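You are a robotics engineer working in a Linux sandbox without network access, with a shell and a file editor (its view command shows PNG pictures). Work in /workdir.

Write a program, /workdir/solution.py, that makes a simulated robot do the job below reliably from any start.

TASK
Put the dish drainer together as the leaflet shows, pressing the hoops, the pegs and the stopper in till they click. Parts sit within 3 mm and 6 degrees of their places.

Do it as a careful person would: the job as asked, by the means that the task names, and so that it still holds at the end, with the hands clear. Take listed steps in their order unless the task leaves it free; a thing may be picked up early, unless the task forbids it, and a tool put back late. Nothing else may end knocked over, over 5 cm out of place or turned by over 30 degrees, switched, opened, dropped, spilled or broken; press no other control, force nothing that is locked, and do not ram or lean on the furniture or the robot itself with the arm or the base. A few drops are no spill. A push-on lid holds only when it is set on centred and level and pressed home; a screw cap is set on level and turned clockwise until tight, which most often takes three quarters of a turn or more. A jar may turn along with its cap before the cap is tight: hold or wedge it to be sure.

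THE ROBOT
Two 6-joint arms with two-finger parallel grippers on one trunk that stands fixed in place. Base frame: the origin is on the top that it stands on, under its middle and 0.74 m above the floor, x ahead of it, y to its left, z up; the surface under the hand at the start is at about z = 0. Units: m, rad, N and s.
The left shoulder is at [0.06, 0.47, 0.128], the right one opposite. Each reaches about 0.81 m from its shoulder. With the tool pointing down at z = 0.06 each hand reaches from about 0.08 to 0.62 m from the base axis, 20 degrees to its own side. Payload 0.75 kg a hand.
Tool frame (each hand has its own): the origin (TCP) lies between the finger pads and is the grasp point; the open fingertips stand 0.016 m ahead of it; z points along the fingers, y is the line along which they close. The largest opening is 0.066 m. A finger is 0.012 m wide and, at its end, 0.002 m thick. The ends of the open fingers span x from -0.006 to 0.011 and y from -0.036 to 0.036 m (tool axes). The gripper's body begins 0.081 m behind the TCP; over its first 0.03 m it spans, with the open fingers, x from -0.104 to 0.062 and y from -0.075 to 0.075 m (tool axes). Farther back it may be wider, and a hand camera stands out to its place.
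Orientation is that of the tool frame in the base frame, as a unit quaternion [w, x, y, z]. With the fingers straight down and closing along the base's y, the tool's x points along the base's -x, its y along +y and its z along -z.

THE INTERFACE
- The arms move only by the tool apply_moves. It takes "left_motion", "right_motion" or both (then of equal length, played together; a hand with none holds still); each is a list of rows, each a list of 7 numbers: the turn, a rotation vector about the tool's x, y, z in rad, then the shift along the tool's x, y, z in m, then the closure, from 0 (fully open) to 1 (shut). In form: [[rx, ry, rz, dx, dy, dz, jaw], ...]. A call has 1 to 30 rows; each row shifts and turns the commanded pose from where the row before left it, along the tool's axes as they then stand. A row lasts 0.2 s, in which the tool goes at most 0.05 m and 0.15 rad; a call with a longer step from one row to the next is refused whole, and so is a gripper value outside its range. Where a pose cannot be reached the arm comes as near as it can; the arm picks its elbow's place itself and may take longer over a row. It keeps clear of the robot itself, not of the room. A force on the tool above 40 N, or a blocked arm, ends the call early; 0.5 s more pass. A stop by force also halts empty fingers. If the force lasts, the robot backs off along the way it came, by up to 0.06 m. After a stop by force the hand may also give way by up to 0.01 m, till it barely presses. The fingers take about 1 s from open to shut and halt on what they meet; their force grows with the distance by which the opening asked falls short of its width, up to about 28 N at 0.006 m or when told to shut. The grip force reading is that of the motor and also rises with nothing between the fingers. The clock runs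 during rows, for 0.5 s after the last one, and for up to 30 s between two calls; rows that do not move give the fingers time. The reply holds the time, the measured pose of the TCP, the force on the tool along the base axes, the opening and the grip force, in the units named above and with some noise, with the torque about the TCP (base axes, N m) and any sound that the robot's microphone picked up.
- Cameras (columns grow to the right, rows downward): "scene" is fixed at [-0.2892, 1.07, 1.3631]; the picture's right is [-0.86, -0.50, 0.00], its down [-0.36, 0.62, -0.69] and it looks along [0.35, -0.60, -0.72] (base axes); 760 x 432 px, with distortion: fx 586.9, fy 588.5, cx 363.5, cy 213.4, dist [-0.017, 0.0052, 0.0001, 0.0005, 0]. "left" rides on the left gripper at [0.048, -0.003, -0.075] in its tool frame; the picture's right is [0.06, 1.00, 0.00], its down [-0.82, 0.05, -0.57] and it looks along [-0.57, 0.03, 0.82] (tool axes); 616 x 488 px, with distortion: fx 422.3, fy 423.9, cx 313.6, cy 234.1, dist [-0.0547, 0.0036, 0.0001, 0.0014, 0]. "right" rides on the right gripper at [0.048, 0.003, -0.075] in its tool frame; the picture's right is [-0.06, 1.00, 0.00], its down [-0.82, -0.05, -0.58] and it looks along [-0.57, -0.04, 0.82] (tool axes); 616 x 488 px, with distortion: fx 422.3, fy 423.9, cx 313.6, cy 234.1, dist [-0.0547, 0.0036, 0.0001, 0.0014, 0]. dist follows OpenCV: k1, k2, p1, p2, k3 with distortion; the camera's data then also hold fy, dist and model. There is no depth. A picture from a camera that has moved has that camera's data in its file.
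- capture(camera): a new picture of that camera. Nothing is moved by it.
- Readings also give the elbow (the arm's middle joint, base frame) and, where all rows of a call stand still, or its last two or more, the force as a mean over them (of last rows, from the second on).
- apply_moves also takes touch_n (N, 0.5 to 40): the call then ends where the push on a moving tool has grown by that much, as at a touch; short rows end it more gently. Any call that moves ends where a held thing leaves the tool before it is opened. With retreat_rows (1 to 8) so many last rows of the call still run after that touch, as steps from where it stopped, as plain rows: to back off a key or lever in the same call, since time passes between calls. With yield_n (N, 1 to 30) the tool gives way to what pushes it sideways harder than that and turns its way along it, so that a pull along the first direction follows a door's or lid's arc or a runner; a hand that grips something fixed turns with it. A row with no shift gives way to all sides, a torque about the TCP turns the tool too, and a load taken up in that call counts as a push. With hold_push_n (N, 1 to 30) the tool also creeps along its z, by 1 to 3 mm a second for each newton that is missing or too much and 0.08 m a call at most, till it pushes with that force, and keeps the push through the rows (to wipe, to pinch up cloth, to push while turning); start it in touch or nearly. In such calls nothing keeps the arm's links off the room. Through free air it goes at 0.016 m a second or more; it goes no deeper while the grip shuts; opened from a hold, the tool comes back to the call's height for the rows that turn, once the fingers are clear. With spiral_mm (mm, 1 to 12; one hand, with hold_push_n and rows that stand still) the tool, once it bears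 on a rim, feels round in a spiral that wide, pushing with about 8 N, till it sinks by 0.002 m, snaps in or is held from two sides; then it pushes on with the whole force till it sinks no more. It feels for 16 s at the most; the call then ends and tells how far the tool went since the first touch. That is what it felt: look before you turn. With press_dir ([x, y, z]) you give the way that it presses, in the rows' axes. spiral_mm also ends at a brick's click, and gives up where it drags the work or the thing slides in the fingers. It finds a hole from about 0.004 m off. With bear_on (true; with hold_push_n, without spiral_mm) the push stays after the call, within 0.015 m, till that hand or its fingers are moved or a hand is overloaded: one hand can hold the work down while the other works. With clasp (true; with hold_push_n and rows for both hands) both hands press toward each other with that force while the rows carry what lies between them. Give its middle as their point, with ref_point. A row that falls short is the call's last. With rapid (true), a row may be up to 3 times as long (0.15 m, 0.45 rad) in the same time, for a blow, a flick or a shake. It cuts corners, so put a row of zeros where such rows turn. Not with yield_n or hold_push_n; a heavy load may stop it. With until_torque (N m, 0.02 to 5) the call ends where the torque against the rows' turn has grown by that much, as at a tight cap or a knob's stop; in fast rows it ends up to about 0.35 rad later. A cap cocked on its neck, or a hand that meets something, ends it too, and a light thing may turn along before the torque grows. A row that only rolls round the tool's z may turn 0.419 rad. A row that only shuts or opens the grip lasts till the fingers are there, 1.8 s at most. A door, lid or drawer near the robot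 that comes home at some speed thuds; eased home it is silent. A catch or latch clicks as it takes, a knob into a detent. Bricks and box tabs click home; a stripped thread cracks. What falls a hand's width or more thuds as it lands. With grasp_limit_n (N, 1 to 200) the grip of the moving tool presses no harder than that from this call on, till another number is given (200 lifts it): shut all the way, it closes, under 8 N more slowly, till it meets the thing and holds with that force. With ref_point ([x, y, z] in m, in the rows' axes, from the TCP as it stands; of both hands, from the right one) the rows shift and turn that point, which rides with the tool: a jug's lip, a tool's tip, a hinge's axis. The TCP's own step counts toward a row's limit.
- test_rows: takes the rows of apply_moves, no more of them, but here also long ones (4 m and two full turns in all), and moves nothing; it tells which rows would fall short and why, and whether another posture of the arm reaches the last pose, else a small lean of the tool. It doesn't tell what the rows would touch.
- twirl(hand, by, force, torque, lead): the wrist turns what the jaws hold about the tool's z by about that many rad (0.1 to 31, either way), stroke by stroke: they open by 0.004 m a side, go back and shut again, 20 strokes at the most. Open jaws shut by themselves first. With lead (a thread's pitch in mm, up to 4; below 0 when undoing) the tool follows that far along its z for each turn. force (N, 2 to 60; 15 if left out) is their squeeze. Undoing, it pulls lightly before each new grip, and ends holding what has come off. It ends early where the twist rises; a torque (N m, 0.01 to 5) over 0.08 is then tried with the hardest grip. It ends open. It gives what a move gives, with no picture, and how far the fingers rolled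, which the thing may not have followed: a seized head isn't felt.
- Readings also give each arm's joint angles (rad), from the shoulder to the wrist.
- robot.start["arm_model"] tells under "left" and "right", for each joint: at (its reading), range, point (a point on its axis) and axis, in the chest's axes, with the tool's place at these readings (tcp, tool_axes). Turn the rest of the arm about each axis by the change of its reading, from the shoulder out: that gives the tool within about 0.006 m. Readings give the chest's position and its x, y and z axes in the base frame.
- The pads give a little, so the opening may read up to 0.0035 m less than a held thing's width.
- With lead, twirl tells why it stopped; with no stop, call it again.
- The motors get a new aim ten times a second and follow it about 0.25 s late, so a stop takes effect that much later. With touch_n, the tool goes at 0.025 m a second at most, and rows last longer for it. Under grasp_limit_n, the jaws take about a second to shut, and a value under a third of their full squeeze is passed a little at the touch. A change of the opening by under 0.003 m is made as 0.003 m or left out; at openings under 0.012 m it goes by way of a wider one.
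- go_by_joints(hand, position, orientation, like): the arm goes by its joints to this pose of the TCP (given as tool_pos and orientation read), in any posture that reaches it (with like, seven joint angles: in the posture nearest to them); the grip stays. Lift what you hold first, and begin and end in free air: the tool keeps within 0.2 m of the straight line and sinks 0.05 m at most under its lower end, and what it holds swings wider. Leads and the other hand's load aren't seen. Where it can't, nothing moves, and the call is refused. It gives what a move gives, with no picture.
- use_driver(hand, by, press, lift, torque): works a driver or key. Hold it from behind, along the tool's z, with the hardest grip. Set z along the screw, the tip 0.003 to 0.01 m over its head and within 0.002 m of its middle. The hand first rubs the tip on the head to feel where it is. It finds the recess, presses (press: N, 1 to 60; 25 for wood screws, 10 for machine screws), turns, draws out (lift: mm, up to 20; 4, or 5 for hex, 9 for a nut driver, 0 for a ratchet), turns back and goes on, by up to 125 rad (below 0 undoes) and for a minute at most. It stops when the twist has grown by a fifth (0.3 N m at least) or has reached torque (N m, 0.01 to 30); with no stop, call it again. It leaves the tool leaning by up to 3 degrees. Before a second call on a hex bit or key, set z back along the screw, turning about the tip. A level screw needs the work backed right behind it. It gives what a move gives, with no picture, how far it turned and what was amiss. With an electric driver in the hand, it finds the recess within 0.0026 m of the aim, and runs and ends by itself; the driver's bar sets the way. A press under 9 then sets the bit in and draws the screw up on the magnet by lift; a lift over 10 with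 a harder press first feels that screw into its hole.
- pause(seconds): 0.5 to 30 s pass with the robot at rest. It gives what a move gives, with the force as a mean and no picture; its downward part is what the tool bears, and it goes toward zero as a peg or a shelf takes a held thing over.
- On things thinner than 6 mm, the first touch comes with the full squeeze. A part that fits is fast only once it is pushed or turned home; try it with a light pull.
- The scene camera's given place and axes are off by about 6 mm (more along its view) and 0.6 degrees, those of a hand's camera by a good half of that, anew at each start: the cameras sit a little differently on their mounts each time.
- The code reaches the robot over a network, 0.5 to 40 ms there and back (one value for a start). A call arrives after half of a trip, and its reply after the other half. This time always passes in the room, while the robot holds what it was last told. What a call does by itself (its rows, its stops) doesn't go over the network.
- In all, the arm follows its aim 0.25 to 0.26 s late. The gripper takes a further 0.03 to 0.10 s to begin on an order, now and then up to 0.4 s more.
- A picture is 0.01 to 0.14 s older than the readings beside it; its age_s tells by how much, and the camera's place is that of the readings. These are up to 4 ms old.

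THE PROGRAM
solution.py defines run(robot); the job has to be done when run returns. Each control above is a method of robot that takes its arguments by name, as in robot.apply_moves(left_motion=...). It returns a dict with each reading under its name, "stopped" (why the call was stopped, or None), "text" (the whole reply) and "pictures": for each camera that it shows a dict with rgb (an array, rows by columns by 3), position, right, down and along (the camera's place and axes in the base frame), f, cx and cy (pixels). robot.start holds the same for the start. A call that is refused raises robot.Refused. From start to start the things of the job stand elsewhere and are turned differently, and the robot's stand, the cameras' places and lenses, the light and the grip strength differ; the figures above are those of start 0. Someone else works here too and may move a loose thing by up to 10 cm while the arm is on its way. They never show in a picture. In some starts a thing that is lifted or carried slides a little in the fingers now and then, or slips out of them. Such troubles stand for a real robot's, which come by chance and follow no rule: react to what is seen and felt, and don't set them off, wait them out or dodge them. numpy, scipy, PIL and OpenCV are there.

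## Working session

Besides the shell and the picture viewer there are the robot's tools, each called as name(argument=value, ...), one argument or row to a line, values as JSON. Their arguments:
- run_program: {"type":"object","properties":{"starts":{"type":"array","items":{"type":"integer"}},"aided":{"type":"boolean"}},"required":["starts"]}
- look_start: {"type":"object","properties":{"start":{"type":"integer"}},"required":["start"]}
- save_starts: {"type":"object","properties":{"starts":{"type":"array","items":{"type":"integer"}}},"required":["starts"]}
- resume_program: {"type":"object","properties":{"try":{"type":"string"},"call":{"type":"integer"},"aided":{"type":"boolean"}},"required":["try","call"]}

Start 0 reads:
t: 0.0
left_tool_pos: [0.3205, 0.1511, 0.2401]
left_orientation: [-0.004, -0.001, 1.0, 0.004]
left_wrist_force: [-0.3, -0.1, 0.2]
left_ft_torque: [0.01, 0.04, 0.01]
left_opening: 0.066
left_finger_force: 0.0
left_joint angles: [0.885, 0.194, 0.0, 1.281, 0.002, 1.681, 0.885]
left_elbow: [0.133, 0.3799, 0.411]
right_tool_pos: [0.3286, -0.1326, 0.2397]
right_orientation: [-0.004, -0.001, 1.0, -0.006]
right_wrist_force: [-0.6, -0.2, 0.0]
right_ft_torque: [-0.05, -0.01, 0.04]
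right_opening: 0.066
right_finger_force: 0.0
right_joint angles: [0.901, 0.265, 0.0, 1.18, -0.002, 1.71, 0.897]
right_elbow: [0.1449, -0.363, 0.402]
chest position: [0.0002, 0.0, 0.128]
chest axes: [[1.0, 0.0004, 0.0], [-0.0004, 1.0, 0.0], [0.0, 0.0, 1.0]]
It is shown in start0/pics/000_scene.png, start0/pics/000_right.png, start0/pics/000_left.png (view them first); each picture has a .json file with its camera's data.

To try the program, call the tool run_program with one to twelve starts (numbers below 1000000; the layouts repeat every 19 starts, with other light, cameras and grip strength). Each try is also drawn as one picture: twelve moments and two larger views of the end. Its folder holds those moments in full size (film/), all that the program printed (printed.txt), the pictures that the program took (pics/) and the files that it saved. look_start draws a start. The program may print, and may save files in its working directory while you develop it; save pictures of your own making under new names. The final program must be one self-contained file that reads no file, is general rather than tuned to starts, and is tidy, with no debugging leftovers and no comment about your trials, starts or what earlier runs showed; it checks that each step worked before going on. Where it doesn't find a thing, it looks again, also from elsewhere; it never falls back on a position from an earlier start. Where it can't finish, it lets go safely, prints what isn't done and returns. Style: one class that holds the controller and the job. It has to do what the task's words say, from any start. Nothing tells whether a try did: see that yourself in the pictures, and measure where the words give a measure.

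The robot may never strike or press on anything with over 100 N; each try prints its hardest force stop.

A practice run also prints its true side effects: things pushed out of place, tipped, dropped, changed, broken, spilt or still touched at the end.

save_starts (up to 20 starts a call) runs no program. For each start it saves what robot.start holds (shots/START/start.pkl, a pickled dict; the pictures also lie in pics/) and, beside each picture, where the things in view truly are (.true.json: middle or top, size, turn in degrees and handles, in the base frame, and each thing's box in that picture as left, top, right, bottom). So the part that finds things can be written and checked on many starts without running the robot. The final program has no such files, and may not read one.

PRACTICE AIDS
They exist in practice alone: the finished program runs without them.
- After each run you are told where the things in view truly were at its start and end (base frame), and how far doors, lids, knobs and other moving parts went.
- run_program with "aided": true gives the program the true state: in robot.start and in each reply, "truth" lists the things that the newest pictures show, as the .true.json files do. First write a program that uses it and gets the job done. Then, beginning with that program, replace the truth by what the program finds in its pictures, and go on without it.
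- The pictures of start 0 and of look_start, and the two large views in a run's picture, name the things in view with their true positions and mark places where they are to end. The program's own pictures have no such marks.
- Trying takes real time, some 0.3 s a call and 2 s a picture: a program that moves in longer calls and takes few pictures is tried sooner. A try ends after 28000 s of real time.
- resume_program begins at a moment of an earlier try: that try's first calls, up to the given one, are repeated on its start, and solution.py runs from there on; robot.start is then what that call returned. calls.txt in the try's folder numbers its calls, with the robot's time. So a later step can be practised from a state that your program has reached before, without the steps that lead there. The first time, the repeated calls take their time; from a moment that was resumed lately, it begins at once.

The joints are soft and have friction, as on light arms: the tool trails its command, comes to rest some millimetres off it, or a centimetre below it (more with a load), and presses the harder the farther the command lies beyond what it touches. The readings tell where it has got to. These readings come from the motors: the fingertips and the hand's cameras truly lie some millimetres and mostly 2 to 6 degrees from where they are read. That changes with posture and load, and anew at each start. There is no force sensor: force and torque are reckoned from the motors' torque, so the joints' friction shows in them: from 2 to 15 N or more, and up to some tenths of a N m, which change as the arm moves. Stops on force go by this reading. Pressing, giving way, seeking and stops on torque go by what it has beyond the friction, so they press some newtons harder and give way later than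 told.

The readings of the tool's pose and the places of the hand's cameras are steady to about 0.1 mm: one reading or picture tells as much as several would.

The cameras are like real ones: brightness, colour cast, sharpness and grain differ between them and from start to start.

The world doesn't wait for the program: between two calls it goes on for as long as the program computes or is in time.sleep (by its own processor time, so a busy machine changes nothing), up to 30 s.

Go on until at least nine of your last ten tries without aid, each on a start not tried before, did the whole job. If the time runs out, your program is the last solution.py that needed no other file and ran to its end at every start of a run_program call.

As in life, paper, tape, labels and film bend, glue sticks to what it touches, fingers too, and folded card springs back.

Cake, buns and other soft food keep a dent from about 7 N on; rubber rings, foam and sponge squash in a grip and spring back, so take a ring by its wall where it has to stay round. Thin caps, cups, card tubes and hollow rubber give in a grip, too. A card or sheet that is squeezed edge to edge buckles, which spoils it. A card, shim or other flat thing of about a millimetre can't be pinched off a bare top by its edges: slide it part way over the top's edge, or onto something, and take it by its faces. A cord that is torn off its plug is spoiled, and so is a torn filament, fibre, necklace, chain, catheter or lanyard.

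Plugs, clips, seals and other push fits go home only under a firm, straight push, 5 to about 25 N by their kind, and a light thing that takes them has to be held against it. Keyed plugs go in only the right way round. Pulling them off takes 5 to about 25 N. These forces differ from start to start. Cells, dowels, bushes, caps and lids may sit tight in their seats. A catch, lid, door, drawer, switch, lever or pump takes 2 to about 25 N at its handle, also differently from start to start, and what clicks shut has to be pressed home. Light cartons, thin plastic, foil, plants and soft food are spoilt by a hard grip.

```bash
cd /workdir; ls -laR . | head -50; cat start0/pics/*.json; nproc; free -g; python3 -c "import cv2, scipy, numpy; print(cv2.__version__, scipy.__version__, numpy.__version__)"; pip list 2>/dev/null
```

```text
.:
total 16
drwxr-xr-x  4 agent agent 4096 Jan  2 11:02 .
drwxr-xr-x 22 root  root  4096 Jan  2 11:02 ..
drwxr-xr-x  2 agent agent 4096 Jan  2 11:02 pics
drwxr-xr-x  3 agent agent 4096 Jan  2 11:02 start0

./pics:
total 8
drwxr-xr-x 2 agent agent 4096 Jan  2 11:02 .
drwxr-xr-x 4 agent agent 4096 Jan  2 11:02 ..

./start0:
total 12
drwxr-xr-x 3 agent agent 4096 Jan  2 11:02 .
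drwxr-xr-x 4 agent agent 4096 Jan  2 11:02 ..
drwxr-xr-x 2 agent agent 4096 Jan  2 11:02 pics

./start0/pics:
total 1168
drwxr-xr-x 2 agent agent   4096 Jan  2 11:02 .
drwxr-xr-x 3 agent agent   4096 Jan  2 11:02 ..
-rw-r--r-- 1 agent agent    275 Jan  1  1970 000_left.json
-rw-r--r-- 1 agent agent 360064 Jan  1  1970 000_left.png
-rw-r--r-- 1 agent agent    278 Jan  1  1970 000_right.json
-rw-r--r-- 1 agent agent 375578 Jan  1  1970 000_right.png
-rw-r--r-- 1 agent agent    274 Jan  1  1970 000_scene.json
-rw-r--r-- 1 agent agent 436911 Jan  1  1970 000_scene.png
{"position": [0.2732, 0.1476, 0.3155], "right": [-0.0605, 0.9981, 0.0088], "down": [0.8215, 0.0448, 0.5685], "along": [0.567, 0.0417, -0.8227], "f": 422.3, "cx": 313.6, "cy": 234.1, "fy": 423.9, "dist": [-0.0547, 0.0036, 0.0001, 0.0014, 0], "model": "radial", "age_s": 0.021}{"position": [0.2806, -0.1284, 0.3147], "right": [0.0586, 0.9982, -0.0139], "down": [0.8202, -0.0404, 0.5706], "along": [0.5689, -0.0448, -0.8211], "f": 422.3, "cx": 313.6, "cy": 234.1, "fy": 423.9, "dist": [-0.0547, 0.0036, 0.0001, 0.0014, 0], "model": "radial", "age_s": 0.04}{"position": [-0.2892, 1.07, 1.3631], "right": [-0.8643, -0.503, 0.0], "down": [-0.3631, 0.6239, -0.6921], "along": [0.3481, -0.5982, -0.7218], "f": 586.9, "cx": 363.5, "cy": 213.4, "fy": 588.5, "dist": [-0.017, 0.0052, 0.0001, 0.0005, 0], "model": "radial", "age_s": 0.038}2
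               total        used        free      shared  buff/cache   available
Mem:               3           0           3           0           0           3
Swap:              0           0           0
4.12.0 1.16.1 2.3.5
```

View /workdir/start0/pics/000_scene.png

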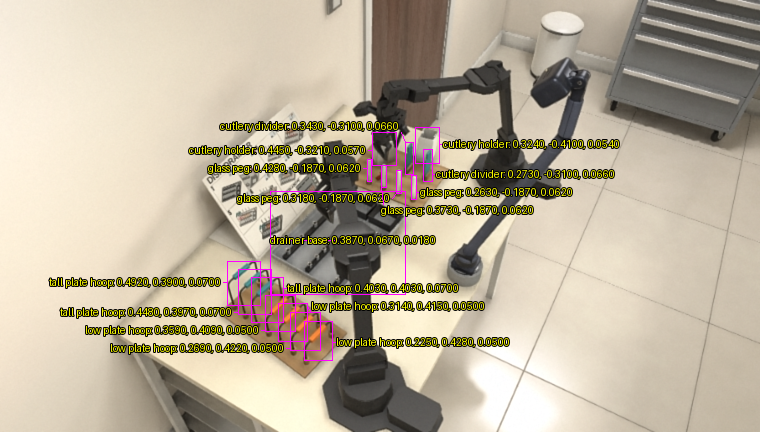

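View /workdir/start0/pics/000_left.png

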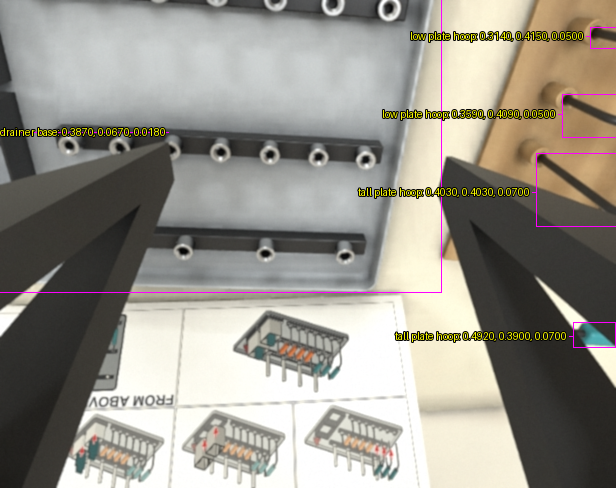

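View /workdir/start0/pics/000_right.png

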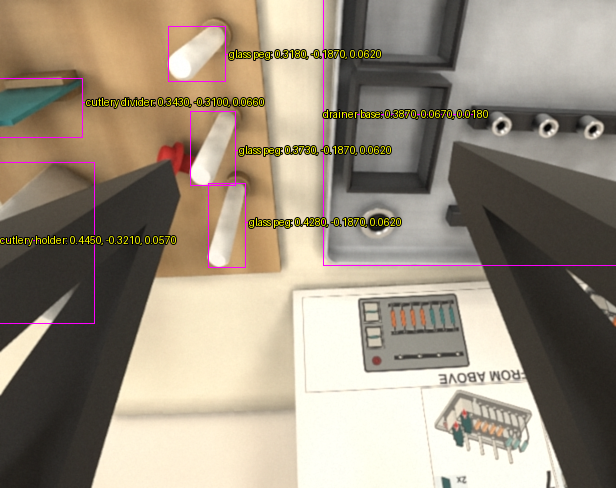

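save_starts(
  starts=[0,1,2,3,4,5,6,7,8,9,10,11,12,13,14,15,16,17,18],
)

```text
shots/0: start.pkl, pics/000_scene.true.json, pics/000_right.true.json, pics/000_left.true.json
shots/1: start.pkl, pics/000_scene.true.json, pics/000_right.true.json, pics/000_left.true.json
shots/2: start.pkl, pics/000_scene.true.json, pics/000_right.true.json, pics/000_left.true.json
shots/3: start.pkl, pics/000_scene.true.json, pics/000_right.true.json, pics/000_left.true.json
shots/4: start.pkl, pics/000_scene.true.json, pics/000_right.true.json, pics/000_left.true.json
shots/5: start.pkl, pics/000_scene.true.json, pics/000_right.true.json, pics/000_left.true.json
shots/6: start.pkl, pics/000_scene.true.json, pics/000_right.true.json, pics/000_left.true.json
shots/7: start.pkl, pics/000_scene.true.json, pics/000_right.true.json, pics/000_left.true.json
shots/8: start.pkl, pics/000_scene.true.json, pics/000_right.true.json, pics/000_left.true.json
shots/9: start.pkl, pics/000_scene.true.json, pics/000_right.true.json, pics/000_left.true.json
shots/10: start.pkl, pics/000_scene.true.json, pics/000_right.true.json, pics/000_left.true.json
shots/11: start.pkl, pics/000_scene.true.json, pics/000_right.true.json, pics/000_left.true.json
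shots/12: start.pkl, pics/000_scene.true.json, pics/000_right.true.json, pics/000_left.true.json
shots/13: start.pkl, pics/000_scene.true.json, pics/000_right.true.json, pics/000_left.true.json
shots/14: start.pkl, pics/000_scene.true.json, pics/000_right.true.json, pics/000_left.true.json
shots/15: start.pkl, pics/000_scene.true.json, pics/000_right.true.json, pics/000_left.true.json
shots/16: start.pkl, pics/000_scene.true.json, pics/000_right.true.json, pics/000_left.true.json
shots/17: start.pkl, pics/000_scene.true.json, pics/000_right.true.json, pics/000_left.true.json
shots/18: start.pkl, pics/000_scene.true.json, pics/000_right.true.json, pics/000_left.true.json
```

```bash
cd /workdir; ls -R shots/0; cat shots/0/pics/000_scene.true.json; echo; cat shots/0/pics/000_right.true.json; echo; python3 -c "
import pickle
d=pickle.load(open('shots/0/start.pkl','rb'))
for k,v in d.items():
    if k!='pictures': print(k,':',v)
for k,v in d['pictures'].items():
    print(k,{a:(b if a!='rgb' else b.shape) for a,b in v.items()})
"
```

```text
shots/0:
pics
start.pkl

shots/0/pics:
000_left.json
000_left.png
000_left.true.json
000_right.json
000_right.png
000_right.true.json
000_scene.json
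000_scene.png
000_scene.true.json
{"time_s": 0.0, "things": [{"name": "drainer base", "centre": [0.387, 0.067, 0.018], "size": [0.36, 0.26, 0.036], "yaw": -94.0, "tilt": 0, "foot_top_z": [0.0, 0.036], "box": [270, 191, 405, 294]}, {"name": "cutlery holder", "centre": [0.324, -0.41, 0.054], "size": [0.054, 0.072, 0.095], "yaw": 9.0, "tilt": 10, "foot_top_z": [0.0, 0.107], "box": [415, 127, 439, 163]}, {"name": "cutlery divider", "centre": [0.343, -0.31, 0.066], "size": [0.047, 0.008, 0.114], "yaw": -90.0, "tilt": 0, "foot_top_z": [0.009, 0.123], "box": [405, 142, 413, 174]}, {"name": "cutlery holder", "centre": [0.445, -0.321, 0.057], "size": [0.054, 0.072, 0.095], "yaw": 139.0, "tilt": 0, "foot_top_z": [0.009, 0.104], "box": [372, 132, 396, 165]}, {"name": "cutlery divider", "centre": [0.273, -0.31, 0.066], "size": [0.047, 0.008, 0.114], "yaw": -90.0, "tilt": 0, "foot_top_z": [0.009, 0.123], "box": [423, 149, 432, 181]}, {"name": "tall plate hoop", "centre": [0.492, 0.39, 0.07], "size": [0.012, 0.108, 0.122], "yaw": -8.0, "tilt": 0, "foot_top_z": [0.009, 0.131], "box": [227, 261, 260, 305]}, {"name": "tall plate hoop", "centre": [0.448, 0.397, 0.07], "size": [0.012, 0.108, 0.122], "yaw": -8.0, "tilt": 0, "foot_top_z": [0.009, 0.131], "box": [238, 269, 271, 314]}, {"name": "tall plate hoop", "centre": [0.403, 0.403, 0.07], "size": [0.012, 0.108, 0.122], "yaw": -8.0, "tilt": 0, "foot_top_z": [0.009, 0.131], "box": [251, 277, 283, 322]}, {"name": "low plate hoop", "centre": [0.359, 0.409, 0.05], "size": [0.012, 0.108, 0.082], "yaw": -8.0, "tilt": 0, "foot_top_z": [0.009, 0.091], "box": [265, 295, 295, 331]}, {"name": "low plate hoop", "centre": [0.314, 0.415, 0.05], "size": [0.012, 0.108, 0.082], "yaw": -8.0, "tilt": 0, "foot_top_z": [0.009, 0.091], "box": [278, 303, 307, 341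]}, {"name": "low plate hoop", "centre": [0.269, 0.422, 0.05], "size": [0.012, 0.108, 0.082], "yaw": -8.0, "tilt": 0, "foot_top_z": [0.009, 0.091], "box": [290, 312, 320, 350]}, {"name": "low plate hoop", "centre": [0.225, 0.428, 0.05], "size": [0.012, 0.108, 0.082], "yaw": -8.0, "tilt": 0, "foot_top_z": [0.009, 0.091], "box": [304, 321, 332, 360]}, {"name": "glass peg", "centre": [0.263, -0.187, 0.062], "size": [0.013, 0.013, 0.105], "yaw": -90.0, "tilt": 0, "foot_top_z": [0.009, 0.114], "box": [411, 175, 416, 199]}, {"name": "glass peg", "centre": [0.318, -0.187, 0.062], "size": [0.013, 0.013, 0.105], "yaw": -90.0, "tilt": 0, "foot_top_z": [0.009, 0.114], "box": [396, 170, 401, 193]}, {"name": "glass peg", "centre": [0.373, -0.187, 0.062], "size": [0.013, 0.013, 0.105], "yaw": -90.0, "tilt": 0, "foot_top_z": [0.009, 0.114], "box": [381, 165, 386, 187]}, {"name": "glass peg", "centre": [0.428, -0.187, 0.062], "size": [0.013, 0.013, 0.105], "yaw": -90.0, "tilt": 0, "foot_top_z": [0.009, 0.114], "box": [367, 159, 371, 181]}]}
{"time_s": 0.0, "things": [{"name": "drainer base", "centre": [0.387, 0.067, 0.018], "size": [0.36, 0.26, 0.036], "yaw": -94.0, "tilt": 0, "foot_top_z": [0.0, 0.036], "box": [323, -31, 644, 265]}, {"name": "cutlery holder", "centre": [0.324, -0.41, 0.054], "size": [0.054, 0.072, 0.095], "yaw": 9.0, "tilt": 10, "foot_top_z": [0.0, 0.107]}, {"name": "cutlery divider", "centre": [0.343, -0.31, 0.066], "size": [0.047, 0.008, 0.114], "yaw": -90.0, "tilt": 0, "foot_top_z": [0.009, 0.123], "box": [-13, 78, 82, 137]}, {"name": "cutlery holder", "centre": [0.445, -0.321, 0.057], "size": [0.054, 0.072, 0.095], "yaw": 139.0, "tilt": 0, "foot_top_z": [0.009, 0.104], "box": [-14, 162, 94, 323]}, {"name": "cutlery divider", "centre": [0.273, -0.31, 0.066], "size":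 [0.047, 0.008, 0.114], "yaw": -90.0, "tilt": 0, "foot_top_z": [0.009, 0.123]}, {"name": "tall plate hoop", "centre": [0.492, 0.39, 0.07], "size": [0.012, 0.108, 0.122], "yaw": -8.0, "tilt": 0, "foot_top_z": [0.009, 0.131]}, {"name": "tall plate hoop", "centre": [0.448, 0.397, 0.07], "size": [0.012, 0.108, 0.122], "yaw": -8.0, "tilt": 0, "foot_top_z": [0.009, 0.131]}, {"name": "tall plate hoop", "centre": [0.403, 0.403, 0.07], "size": [0.012, 0.108, 0.122], "yaw": -8.0, "tilt": 0, "foot_top_z": [0.009, 0.131]}, {"name": "low plate hoop", "centre": [0.359, 0.409, 0.05], "size": [0.012, 0.108, 0.082], "yaw": -8.0, "tilt": 0, "foot_top_z": [0.009, 0.091]}, {"name": "low plate hoop", "centre": [0.314, 0.415, 0.05], "size": [0.012, 0.108, 0.082], "yaw": -8.0, "tilt": 0, "foot_top_z": [0.009, 0.091]}, {"name": "low plate hoop", "centre": [0.269, 0.422, 0.05], "size": [0.012, 0.108, 0.082], "yaw": -8.0, "tilt": 0, "foot_top_z": [0.009, 0.091]}, {"name": "low plate hoop", "centre": [0.225, 0.428, 0.05], "size": [0.012, 0.108, 0.082], "yaw": -8.0, "tilt": 0, "foot_top_z": [0.009, 0.091]}, {"name": "glass peg", "centre": [0.263, -0.187, 0.062], "size": [0.013, 0.013, 0.105], "yaw": -90.0, "tilt": 0, "foot_top_z": [0.009, 0.114]}, {"name": "glass peg", "centre": [0.318, -0.187, 0.062], "size": [0.013, 0.013, 0.105], "yaw": -90.0, "tilt": 0, "foot_top_z": [0.009, 0.114], "box": [168, 26, 225, 81]}, {"name": "glass peg", "centre": [0.373, -0.187, 0.062], "size": [0.013, 0.013, 0.105], "yaw": -90.0, "tilt": 0, "foot_top_z": [0.009, 0.114], "box": [190, 111, 235, 185]}, {"name": "glass peg", "centre": [0.428, -0.187, 0.062], "size": [0.013, 0.013, 0.105], "yaw": -90.0, "tilt": 0, "foot_top_z": [0.009, 0.114], "box": [208, 183, 245, 267]}]}
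stopped : None
text : t: 0.0
left_tool_pos: [0.3205, 0.1511, 0.2401]
left_orientation: [-0.004, -0.001, 1.0, 0.004]
left_wrist_force: [-0.3, -0.1, 0.2]
left_ft_torque: [0.01, 0.04, 0.01]
left_opening: 0.066
left_finger_force: 0.0
left_joint angles: [0.885, 0.194, 0.0, 1.281, 0.002, 1.681, 0.885]
left_elbow: [0.133, 0.3799, 0.411]
right_tool_pos: [0.3286, -0.1326, 0.2397]
right_orientation: [-0.004, -0.001, 1.0, -0.006]
right_wrist_force: [-0.6, -0.2, 0.0]
right_ft_torque: [-0.05, -0.01, 0.04]
right_opening: 0.066
right_finger_force: 0.0
right_joint angles: [0.901, 0.265, 0.0, 1.18, -0.002, 1.71, 0.897]
right_elbow: [0.1449, -0.363, 0.402]
chest position: [0.0002, 0.0, 0.128]
chest axes: [[1.0, 0.0004, 0.0], [-0.0004, 1.0, 0.0], [0.0, 0.0, 1.0]]
t : 0.0
left_tool_pos : [0.3205, 0.1511, 0.2401]
left_orientation : [-0.004, -0.001, 1.0, 0.004]
left_wrist_force : [-0.3, -0.1, 0.2]
left_ft_torque : [0.01, 0.04, 0.01]
left_opening : 0.066
left_finger_force : 0.0
left_joint angles : [0.885, 0.194, 0.0, 1.281, 0.002, 1.681, 0.885]
left_elbow : [0.133, 0.3799, 0.411]
right_tool_pos : [0.3286, -0.1326, 0.2397]
right_orientation : [-0.004, -0.001, 1.0, -0.006]
right_wrist_force : [-0.6, -0.2, 0.0]
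right_ft_torque : [-0.05, -0.01, 0.04]
right_opening : 0.066
right_finger_force : 0.0
right_joint angles : [0.901, 0.265, 0.0, 1.18, -0.002, 1.71, 0.897]
right_elbow : [0.1449, -0.363, 0.402]
chest position : [0.0002, 0.0, 0.128]
chest axes : [[1.0, 0.0004, 0.0], [-0.0004, 1.0, 0.0], [0.0, 0.0, 1.0]]
arm_model : {'left': {'at': [0.88523, 0.19303, 0.0, 1.28125, 0.00192, 1.68075, 0.88541], 'range': [[-3.05433, 3.05433], [-1.81514, 1.22173], [0.0, 0.0], [0.03491, 3.10669], [-3.05433, 3.05433], [-1.8326, 2.19911], [-3.05433, 3.05433]], 'point': [[0.06, 0.47, -0.048], [0.06, 0.47, 0.0], [0.06, 0.47, 0.0], [0.1334, 0.3802, 0.283], [0.2595, 0.2261, 0.3023], [0.3225, 0.1491, 0.312], [0.3214, 0.15, 0.2072]], 'axis': [[0.0, 0.0, -1.0], [0.7741, 0.6331, 0.0], [0.0, 0.0, 0.0], [0.7741, 0.6331, 0.0], [-0.6302, 0.7705, -0.0964], [0.7742, 0.633, -0.0018], [0.0099, -0.0092, 0.9999]], 'slides': [False, False, False, False, False, False, False], 'tcp': [0.3206, 0.1509, 0.1122], 'tool_axes': [[-1.0, -0.0007, 0.0091], [-0.0007, 1.0, 0.0092], [-0.0091, 0.0092, -0.9999]]}, 'right': {'at': [0.89989, 0.26581, 0.0, 1.17967, -0.00227, 1.7106, 0.89797], 'range': [[-3.05433, 3.05433], [-1.81514, 1.22173], [0.0, 0.0], [0.03491, 3.10669], [-3.05433, 3.05433], [-1.8326, 2.19911], [-3.05433, 3.05433]], 'point': [[0.06, -0.47, -0.048], [0.06, -0.47, 0.0], [0.06, -0.47, 0.0], [0.1447, -0.3633, 0.2739], [0.2681, -0.2079, 0.2989], [0.3298, -0.1301, 0.3114], [0.329, -0.1315, 0.2066]], 'axis': [[0.0, 0.0, 1.0], [-0.7832, 0.6217, 0.0], [0.0, 0.0, 0.0], [-0.7832, 0.6217, 0.0], [0.6168, 0.7771, 0.125], [-0.7831, 0.6219, -0.0022], [-0.0072, -0.0127, -0.9999]], 'slides': [False, False, False, False, False, False, False], 'tcp': [0.3284, -0.1327, 0.1116], 'tool_axes': [[-1.0, -0.0008, 0.0064], [-0.0009, 0.9999, -0.0127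], [-0.0064, -0.0127, -0.9999]]}}
scene {'position': array([-0.2892,  1.07  ,  1.3631]), 'right': array([-0.8643, -0.503 ,  0.    ]), 'down': array([-0.3631,  0.6239, -0.6921]), 'along': array([ 0.3481, -0.5982, -0.7218]), 'f': 586.9, 'cx': 363.5, 'cy': 213.4, 'fy': 588.5, 'dist': array([-0.017 ,  0.0052,  0.0001,  0.0005,  0.    ]), 'model': 'radial', 'age_s': 0.038, 'rgb': (432, 760, 3)}
right {'position': array([ 0.2806, -0.1284,  0.3147]), 'right': array([ 0.0586,  0.9982, -0.0139]), 'down': array([ 0.8202, -0.0404,  0.5706]), 'along': array([ 0.5689, -0.0448, -0.8211]), 'f': 422.3, 'cx': 313.6, 'cy': 234.1, 'fy': 423.9, 'dist': array([-0.0547,  0.0036,  0.0001,  0.0014,  0.    ]), 'model': 'radial', 'age_s': 0.04, 'rgb': (488, 616, 3)}
left {'position': array([0.2732, 0.1476, 0.3155]), 'right': array([-0.0605,  0.9981,  0.0088]), 'down': array([0.8215, 0.0448, 0.5685]), 'along': array([ 0.567 ,  0.0417, -0.8227]), 'f': 422.3, 'cx': 313.6, 'cy': 234.1, 'fy': 423.9, 'dist': array([-0.0547,  0.0036,  0.0001,  0.0014,  0.    ]), 'model': 'radial', 'age_s': 0.021, 'rgb': (488, 616, 3)}
```

```bash
cd /workdir; mkdir -p v; cat > mont.py <<'EOF'
import cv2, numpy as np, sys
def mont(ims, cols, out, scale=1.0, labels=None):
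    ims=[cv2.imread(i) if isinstance(i,str) else i for i in ims]
    ims=[cv2.resize(i,None,fx=scale,fy=scale,interpolation=cv2.INTER_CUBIC if scale>1 else cv2.INTER_AREA) for i in ims]
    h=max(i.shape[0] for i in ims); w=max(i.shape[1] for i in ims)
    rows=(len(ims)+cols-1)//cols
    M=np.zeros((rows*h,cols*w,3),np.uint8)
    for k,i in enumerate(ims):
        if i.ndim==2: i=cv2.cvtColor(i,cv2.COLOR_GRAY2BGR)
        i=i.copy()
        if labels: cv2.putText(i,str(labels[k]),(4,16),0,0.55,(0,0,255),2)
        M[k//cols*h:k//cols*h+i.shape[0],k%cols*w:k%cols*w+i.shape[1]]=i
    cv2.imwrite(out,M)
if __name__=='__main__':
    out,cols,scale=sys.argv[1],int(sys.argv[2]),float(sys.argv[3])
    mont(sys.argv[4:],cols,out,scale,[s.split('/')[-1][:-4] for s in sys.argv[4:]])
EOF
python3 -c "
from mont import *
mont([cv2.imread(f'shots/{i}/pics/000_scene.png')[40:432,100:600] for i in range(12)],4,'v/scenes.png',1.0,list(range(12)))
mont([cv2.imread(f'shots/0/pics/000_scene.png')[80:400,180:520]],1,'v/s0.png',4.0)
"
python3 -c "
import json
for i in range(19):
    d=json.load(open(f'shots/{i}/pics/000_scene.true.json'))
    print('==',i)
    s={}
    for t in d['things']:
        s.setdefault(t['name'],[]).append(t)
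    for k,v in s.items():
        print('  ',k,set(tuple(t['size']) for t in v),' '.join('(%.3f %.3f %.3f y%d t%d)'%(*t['centre'],t['yaw'],t['tilt']) for t in v))
" | cut -c1-260
```

```text
== 0
   drainer base {(0.36, 0.26, 0.036)} (0.387 0.067 0.018 y-94 t0)
   cutlery holder {(0.054, 0.072, 0.095)} (0.324 -0.410 0.054 y9 t10) (0.445 -0.321 0.057 y139 t0)
   cutlery divider {(0.047, 0.008, 0.114)} (0.343 -0.310 0.066 y-90 t0) (0.273 -0.310 0.066 y-90 t0)
   tall plate hoop {(0.012, 0.108, 0.122)} (0.492 0.390 0.070 y-8 t0) (0.448 0.397 0.070 y-8 t0) (0.403 0.403 0.070 y-8 t0)
   low plate hoop {(0.012, 0.108, 0.082)} (0.359 0.409 0.050 y-8 t0) (0.314 0.415 0.050 y-8 t0) (0.269 0.422 0.050 y-8 t0) (0.225 0.428 0.050 y-8 t0)
   glass peg {(0.013, 0.013, 0.105)} (0.263 -0.187 0.062 y-90 t0) (0.318 -0.187 0.062 y-90 t0) (0.373 -0.187 0.062 y-90 t0) (0.428 -0.187 0.062 y-90 t0)
== 1
   drainer base {(0.36, 0.26, 0.036)} (0.271 0.025 0.018 y175 t0)
   cutlery holder {(0.054, 0.072, 0.095)} (0.443 -0.321 0.057 y-129 t0) (0.467 -0.410 0.057 y98 t0)
   cutlery divider {(0.047, 0.008, 0.114)} (0.296 -0.375 0.066 y-89 t0) (0.226 -0.376 0.066 y-89 t0)
   tall plate hoop {(0.012, 0.108, 0.122)} (0.449 0.324 0.070 y4 t0) (0.404 0.321 0.070 y4 t0) (0.359 0.317 0.070 y4 t0)
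   low plate hoop {(0.012, 0.108, 0.082)} (0.315 0.314 0.050 y4 t0) (0.270 0.310 0.050 y4 t0) (0.225 0.307 0.050 y4 t0) (0.180 0.304 0.050 y4 t0)
   glass peg {(0.013, 0.013, 0.105)} (0.213 -0.254 0.062 y-89 t0) (0.268 -0.252 0.062 y-89 t0) (0.323 -0.251 0.062 y-89 t0) (0.378 -0.250 0.062 y-89 t0)
== 2
   drainer base {(0.36, 0.26, 0.036)} (0.282 0.068 0.018 y12 t0)
   cutlery holder {(0.054, 0.072, 0.095)} (0.492 -0.369 0.054 y-132 t9) (0.332 -0.408 0.053 y-85 t14)
   cutlery divider {(0.047, 0.008, 0.114)} (0.293 -0.310 0.066 y-90 t0) (0.223 -0.310 0.066 y-90 t0)
   tall plate hoop {(0.012, 0.108, 0.122)} (0.455 0.369 0.070 y-4 t0) (0.410 0.373 0.070 y-4 t0) (0.366 0.376 0.070 y-4 t0)
   low plate hoop {(0.012, 0.108, 0.082)} (0.321 0.379 0.050 y-4 t0) (0.276 0.383 0.050 y-4 t0) (0.231 0.386 0.050 y-4 t0) (0.186 0.389 0.050 y-4 t0)
   glass peg {(0.013, 0.013, 0.105)} (0.213 -0.187 0.062 y-90 t0) (0.268 -0.187 0.062 y-90 t0) (0.323 -0.187 0.062 y-90 t0) (0.378 -0.187 0.062 y-90 t0)
== 3
   drainer base {(0.36, 0.26, 0.036)} (0.340 0.019 0.018 y-86 t0)
   cutlery holder {(0.054, 0.072, 0.095)} (0.272 -0.462 0.053 y-174 t10) (0.377 -0.459 0.054 y-12 t10)
   cutlery divider {(0.047, 0.008, 0.114)} (0.293 -0.360 0.066 y-90 t0) (0.223 -0.360 0.066 y-90 t0)
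   tall plate hoop {(0.012, 0.108, 0.122)} (0.464 0.351 0.070 y6 t0) (0.420 0.347 0.070 y6 t0) (0.375 0.342 0.070 y6 t0)
   low plate hoop {(0.012, 0.108, 0.082)} (0.330 0.337 0.050 y6 t0) (0.285 0.333 0.050 y6 t0) (0.241 0.328 0.050 y6 t0) (0.196 0.323 0.050 y6 t0)
   glass peg {(0.013, 0.013, 0.105)} (0.213 -0.237 0.062 y-90 t0) (0.268 -0.237 0.062 y-90 t0) (0.323 -0.237 0.062 y-90 t0) (0.378 -0.237 0.062 y-90 t0)
== 4
   drainer base {(0.36, 0.26, 0.036)} (0.373 0.055 0.018 y-93 t0)
   cutlery holder {(0.054, 0.072, 0.095)} (0.486 -0.242 0.057 y80 t0) (0.374 -0.385 0.057 y75 t0)
   cutlery divider {(0.047, 0.008, 0.114)} (0.345 -0.314 0.066 y-87 t0) (0.275 -0.317 0.066 y-87 t0)
   tall plate hoop {(0.012, 0.108, 0.122)} (0.515 0.383 0.070 y-5 t0) (0.470 0.387 0.070 y-5 t0) (0.426 0.391 0.070 y-5 t0)
   low plate hoop {(0.012, 0.108, 0.082)} (0.381 0.395 0.050 y-5 t0) (0.336 0.399 0.050 y-5 t0) (0.291 0.403 0.050 y-5 t0) (0.246 0.407 0.050 y-5 t0)
   glass peg {(0.013, 0.013, 0.105)} (0.259 -0.195 0.062 y-87 t0) (0.314 -0.192 0.062 y-87 t0) (0.369 -0.189 0.062 y-87 t0) (0.424 -0.187 0.062 y-87 t0)
== 5
   drainer base {(0.36, 0.26, 0.036)} (0.378 0.081 0.018 y-91 t0)
   cutlery holder {(0.054, 0.072, 0.095)} (0.513 -0.224 0.057 y133 t0) (0.306 -0.408 0.054 y104 t12)
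   cutlery divider {(0.047, 0.008, 0.114)} (0.343 -0.310 0.066 y-90 t0) (0.273 -0.310 0.066 y-90 t0)
   tall plate hoop {(0.012, 0.108, 0.122)} (0.503 0.396 0.070 y-4 t0) (0.458 0.399 0.070 y-4 t0) (0.413 0.402 0.070 y-4 t0)
   low plate hoop {(0.012, 0.108, 0.082)} (0.368 0.406 0.050 y-4 t0) (0.323 0.409 0.050 y-4 t0) (0.278 0.412 0.050 y-4 t0) (0.233 0.415 0.050 y-4 t0)
   glass peg {(0.013, 0.013, 0.105)} (0.263 -0.187 0.062 y-90 t0) (0.318 -0.187 0.062 y-90 t0) (0.373 -0.187 0.062 y-90 t0) (0.428 -0.187 0.062 y-90 t0)
== 6
   drainer base {(0.36, 0.26, 0.036)} (0.255 0.068 0.018 y83 t0)
   cutlery holder {(0.054, 0.072, 0.095)} (0.452 -0.297 0.057 y112 t0) (0.358 -0.327 0.057 y110 t0)
   cutlery divider {(0.047, 0.008, 0.114)} (0.300 -0.353 0.066 y-81 t0) (0.231 -0.364 0.066 y-81 t0)
   tall plate hoop {(0.012, 0.108, 0.122)} (0.466 0.402 0.070 y5 t0) (0.421 0.398 0.070 y5 t0) (0.377 0.393 0.070 y5 t0)
   low plate hoop {(0.012, 0.108, 0.082)} (0.332 0.389 0.050 y5 t0) (0.287 0.385 0.050 y5 t0) (0.242 0.381 0.050 y5 t0) (0.197 0.376 0.050 y5 t0)
   glass peg {(0.013, 0.013, 0.105)} (0.203 -0.244 0.062 y-81 t0) (0.257 -0.235 0.062 y-81 t0) (0.311 -0.227 0.062 y-81 t0) (0.366 -0.219 0.062 y-81 t0)
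== 7
   drainer base {(0.36, 0.26, 0.036)} (0.295 0.059 0.018 y-25 t0)
   cutlery holder {(0.054, 0.072, 0.095)} (0.507 -0.285 0.057 y-65 t0) (0.407 -0.358 0.057 y-100 t0)
   cutlery divider {(0.047, 0.008, 0.114)} (0.339 -0.325 0.066 y-89 t0) (0.269 -0.326 0.066 y-89 t0)
   tall plate hoop {(0.012, 0.108, 0.122)} (0.497 0.391 0.070 y-1 t0) (0.452 0.391 0.070 y-1 t0) (0.407 0.392 0.070 y-1 t0)
   low plate hoop {(0.012, 0.108, 0.082)} (0.362 0.392 0.050 y-1 t0) (0.317 0.393 0.050 y-1 t0) (0.272 0.393 0.050 y-1 t0) (0.227 0.394 0.050 y-1 t0)
   glass peg {(0.013, 0.013, 0.105)} (0.257 -0.203 0.062 y-89 t0) (0.312 -0.202 0.062 y-89 t0) (0.367 -0.202 0.062 y-89 t0) (0.422 -0.201 0.062 y-89 t0)
== 8
   drainer base {(0.36, 0.26, 0.036)} (0.381 0.073 0.018 y-86 t0)
   cutlery holder {(0.054, 0.072, 0.095)} (0.500 -0.258 0.057 y62 t0) (0.490 -0.374 0.057 y-108 t0)
   cutlery divider {(0.047, 0.008, 0.114)} (0.333 -0.316 0.066 y-93 t0) (0.264 -0.312 0.066 y-93 t0)
   tall plate hoop {(0.012, 0.108, 0.122)} (0.503 0.371 0.070 y-7 t0) (0.459 0.376 0.070 y-7 t0) (0.414 0.381 0.070 y-7 t0)
   low plate hoop {(0.012, 0.108, 0.082)} (0.369 0.387 0.050 y-7 t0) (0.325 0.392 0.050 y-7 t0) (0.280 0.397 0.050 y-7 t0) (0.235 0.402 0.050 y-7 t0)
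   glass peg {(0.013, 0.013, 0.105)} (0.260 -0.189 0.062 y-93 t0) (0.315 -0.192 0.062 y-93 t0) (0.370 -0.195 0.062 y-93 t0) (0.425 -0.197 0.062 y-93 t0)
== 9
   drainer base {(0.36, 0.26, 0.036)} (0.382 0.052 0.018 y-91 t0)
   cutlery holder {(0.054, 0.072, 0.095)} (0.537 -0.276 0.053 y4 t15) (0.400 -0.378 0.057 y21 t0)
   cutlery divider {(0.047, 0.008, 0.114)} (0.339 -0.339 0.066 y-87 t0) (0.269 -0.342 0.066 y-87 t0)
   tall plate hoop {(0.012, 0.108, 0.122)} (0.504 0.376 0.070 y-6 t0) (0.459 0.380 0.070 y-6 t0) (0.414 0.385 0.070 y-6 t0)
   low plate hoop {(0.012, 0.108, 0.082)} (0.369 0.389 0.050 y-6 t0) (0.325 0.394 0.050 y-6 t0) (0.280 0.398 0.050 y-6 t0) (0.235 0.403 0.050 y-6 t0)
   glass peg {(0.013, 0.013, 0.105)} (0.253 -0.220 0.062 y-87 t0) (0.308 -0.217 0.062 y-87 t0) (0.363 -0.214 0.062 y-87 t0) (0.418 -0.212 0.062 y-87 t0)
== 10
   drainer base {(0.36, 0.26, 0.036)} (0.357 0.052 0.018 y84 t0)
   cutlery holder {(0.054, 0.072, 0.095)} (0.286 -0.405 0.054 y68 t12) (0.537 -0.306 0.055 y-116 t10)
   cutlery divider {(0.047, 0.008, 0.114)} (0.343 -0.310 0.066 y-90 t0) (0.273 -0.310 0.066 y-90 t0)
   tall plate hoop {(0.012, 0.108, 0.122)} (0.509 0.401 0.070 y3 t0) (0.464 0.399 0.070 y3 t0) (0.419 0.396 0.070 y3 t0)
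   low plate hoop {(0.012, 0.108, 0.082)} (0.374 0.393 0.050 y3 t0) (0.329 0.391 0.050 y3 t0) (0.285 0.388 0.050 y3 t0) (0.240 0.385 0.050 y3 t0)
   glass peg {(0.013, 0.013, 0.105)} (0.263 -0.187 0.062 y-90 t0) (0.318 -0.187 0.062 y-90 t0) (0.373 -0.187 0.062 y-90 t0) (0.428 -0.187 0.062 y-90 t0)
== 11
   drainer base {(0.36, 0.26, 0.036)} (0.382 0.070 0.018 y-95 t0)
   cutlery holder {(0.054, 0.072, 0.095)} (0.429 -0.260 0.057 y-122 t0)
   cutlery divider {(0.047, 0.008, 0.114)} (0.343 -0.310 0.066 y-90 t0) (0.273 -0.310 0.066 y-90 t0)
   tall plate hoop {(0.012, 0.108, 0.122)} (0.512 0.375 0.070 y-1 t0) (0.467 0.376 0.070 y-1 t0) (0.422 0.377 0.070 y-1 t0)
   low plate hoop {(0.012, 0.108, 0.082)} (0.377 0.378 0.050 y-1 t0) (0.332 0.379 0.050 y-1 t0) (0.287 0.380 0.050 y-1 t0) (0.242 0.380 0.050 y-1 t0)
   glass peg {(0.013, 0.013, 0.105)} (0.263 -0.187 0.062 y-90 t0) (0.318 -0.187 0.062 y-90 t0) (0.373 -0.187 0.062 y-90 t0) (0.428 -0.187 0.062 y-90 t0)
   drain stopper {(0.028, 0.028, 0.034)} (0.314 -0.327 0.021 y18 t109)
== 12
   drainer base {(0.36, 0.26, 0.036)} (0.303 0.070 0.018 y-4 t0)
   cutlery holder {(0.054, 0.072, 0.095)} (0.469 -0.262 0.057 y-90 t0) (0.505 -0.365 0.057 y-142 t0)
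   cutlery divider {(0.047, 0.008, 0.114)} (0.344 -0.302 0.066 y-90 t0) (0.274 -0.302 0.066 y-90 t0)
   tall plate hoop {(0.012, 0.108, 0.122)} (0.494 0.403 0.070 y-4 t0) (0.449 0.407 0.070 y-4 t0) (0.404 0.410 0.070 y-4 t0)
   low plate hoop {(0.012, 0.108, 0.082)} (0.359 0.414 0.050 y-4 t0) (0.314 0.417 0.050 y-4 t0) (0.270 0.421 0.050 y-4 t0) (0.225 0.424 0.050 y-4 t0)
   glass peg {(0.013, 0.013, 0.105)} (0.264 -0.179 0.062 y-90 t0) (0.319 -0.179 0.062 y-90 t0) (0.374 -0.179 0.062 y-90 t0) (0.429 -0.179 0.062 y-90 t0)
== 13
   drainer base {(0.36, 0.26, 0.036)} (0.392 0.048 0.018 y-89 t0)
   cutlery holder {(0.054, 0.072, 0.095)} (0.421 -0.272 0.057 y-8 t0) (0.267 -0.410 0.054 y24 t9)
   cutlery divider {(0.047, 0.008, 0.114)} (0.334 -0.310 0.066 y-92 t0) (0.264 -0.308 0.066 y-92 t0)
   tall plate hoop {(0.012, 0.108, 0.122)} (0.500 0.376 0.070 y-3 t0) (0.455 0.378 0.070 y-3 t0) (0.410 0.380 0.070 y-3 t0)
   low plate hoop {(0.012, 0.108, 0.082)} (0.365 0.383 0.050 y-3 t0) (0.320 0.385 0.050 y-3 t0) (0.275 0.387 0.050 y-3 t0) (0.230 0.389 0.050 y-3 t0)
   glass peg {(0.013, 0.013, 0.105)} (0.258 -0.185 0.062 y-92 t0) (0.313 -0.186 0.062 y-92 t0) (0.368 -0.188 0.062 y-92 t0) (0.423 -0.190 0.062 y-92 t0)
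== 14
   drainer base {(0.36, 0.26, 0.036)} (0.383 0.063 0.018 y-91 t0)
   cutlery holder {(0.054, 0.072, 0.095)} (0.418 -0.271 0.057 y68 t0) (0.535 -0.400 0.054 y58 t13)
   cutlery divider {(0.047, 0.008, 0.114)} (0.343 -0.310 0.066 y-90 t0) (0.273 -0.310 0.066 y-90 t0)
   tall plate hoop {(0.012, 0.108, 0.122)} (0.501 0.406 0.070 y-1 t0) (0.456 0.407 0.070 y-1 t0) (0.411 0.408 0.070 y-1 t0)
   low plate hoop {(0.012, 0.108, 0.082)} (0.366 0.409 0.050 y-1 t0) (0.321 0.410 0.050 y-1 t0) (0.276 0.411 0.050 y-1 t0) (0.231 0.412 0.050 y-1 t0)
   glass peg {(0.013, 0.013, 0.105)} (0.263 -0.187 0.062 y-90 t0) (0.318 -0.187 0.062 y-90 t0) (0.373 -0.187 0.062 y-90 t0) (0.428 -0.187 0.062 y-90 t0)
== 15
   drainer base {(0.36, 0.26, 0.036)} (0.327 -0.001 0.018 y-93 t0)
   cutlery holder {(0.054, 0.072, 0.095)} (0.234 -0.457 0.054 y23 t10) (0.459 -0.270 0.057 y69 t0)
   cutlery divider {(0.047, 0.008, 0.114)} (0.288 -0.360 0.066 y-89 t0) (0.218 -0.361 0.066 y-89 t0)
   tall plate hoop {(0.012, 0.108, 0.122)} (0.453 0.341 0.070 y5 t0) (0.408 0.336 0.070 y5 t0) (0.363 0.332 0.070 y5 t0)
   low plate hoop {(0.012, 0.108, 0.082)} (0.319 0.328 0.050 y5 t0) (0.274 0.324 0.050 y5 t0) (0.229 0.319 0.050 y5 t0) (0.184 0.315 0.050 y5 t0)
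   glass peg {(0.013, 0.013, 0.105)} (0.206 -0.238 0.062 y-89 t0) (0.261 -0.237 0.062 y-89 t0) (0.316 -0.237 0.062 y-89 t0) (0.371 -0.236 0.062 y-89 t0)
== 16
   drainer base {(0.36, 0.26, 0.036)} (0.303 0.067 0.018 y-19 t0)
   cutlery holder {(0.054, 0.072, 0.095)} (0.413 -0.321 0.057 y-131 t0) (0.511 -0.372 0.057 y178 t0)
   cutlery divider {(0.047, 0.008, 0.114)} (0.346 -0.308 0.066 y-87 t0) (0.277 -0.311 0.066 y-87 t0)
   tall plate hoop {(0.012, 0.108, 0.122)} (0.502 0.407 0.070 y5 t0) (0.457 0.403 0.070 y5 t0) (0.412 0.399 0.070 y5 t0)
   low plate hoop {(0.012, 0.108, 0.082)} (0.368 0.395 0.050 y5 t0) (0.323 0.392 0.050 y5 t0) (0.278 0.388 0.050 y5 t0) (0.233 0.384 0.050 y5 t0)
   glass peg {(0.013, 0.013, 0.105)} (0.261 -0.188 0.062 y-87 t0) (0.316 -0.186 0.062 y-87 t0) (0.371 -0.183 0.062 y-87 t0) (0.426 -0.181 0.062 y-87 t0)
== 17
   drainer base {(0.36, 0.26, 0.036)} (0.386 0.062 0.018 y-87 t0)
   cutlery holder {(0.054, 0.072, 0.095)} (0.443 -0.296 0.057 y-22 t0) (0.413 -0.387 0.057 y-95 t0)
   cutlery divider {(0.047, 0.008, 0.114)} (0.343 -0.310 0.066 y-90 t0) (0.273 -0.310 0.066 y-90 t0)
   tall plate hoop {(0.012, 0.108, 0.122)} (0.500 0.359 0.070 y-1 t0) (0.455 0.360 0.070 y-1 t0) (0.410 0.361 0.070 y-1 t0)
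   low plate hoop {(0.012, 0.108, 0.082)} (0.365 0.361 0.050 y-1 t0) (0.320 0.362 0.050 y-1 t0) (0.275 0.363 0.050 y-1 t0) (0.230 0.363 0.050 y-1 t0)
   glass peg {(0.013, 0.013, 0.105)} (0.263 -0.187 0.062 y-90 t0) (0.318 -0.187 0.062 y-90 t0) (0.373 -0.187 0.062 y-90 t0) (0.428 -0.187 0.062 y-90 t0)
== 18
   drainer base {(0.36, 0.26, 0.036)} (0.282 -0.013 0.018 y-171 t0)
   cutlery holder {(0.054, 0.072, 0.095)} (0.349 -0.287 0.057 y-102 t0) (0.459 -0.309 0.057 y-43 t0)
   cutlery divider {(0.047, 0.008, 0.114)} (0.286 -0.359 0.066 y-86 t0) (0.216 -0.364 0.066 y-86 t0)
   tall plate hoop {(0.012, 0.108, 0.122)} (0.447 0.308 0.070 y-9 t0) (0.402 0.316 0.070 y-9 t0) (0.358 0.323 0.070 y-9 t0)
   low plate hoop {(0.012, 0.108, 0.082)} (0.313 0.330 0.050 y-9 t0) (0.269 0.337 0.050 y-9 t0) (0.224 0.345 0.050 y-9 t0) (0.180 0.352 0.050 y-9 t0)
   glass peg {(0.013, 0.013, 0.105)} (0.198 -0.242 0.062 y-86 t0) (0.253 -0.238 0.062 y-86 t0) (0.308 -0.235 0.062 y-86 t0) (0.363 -0.231 0.062 y-86 t0)
```

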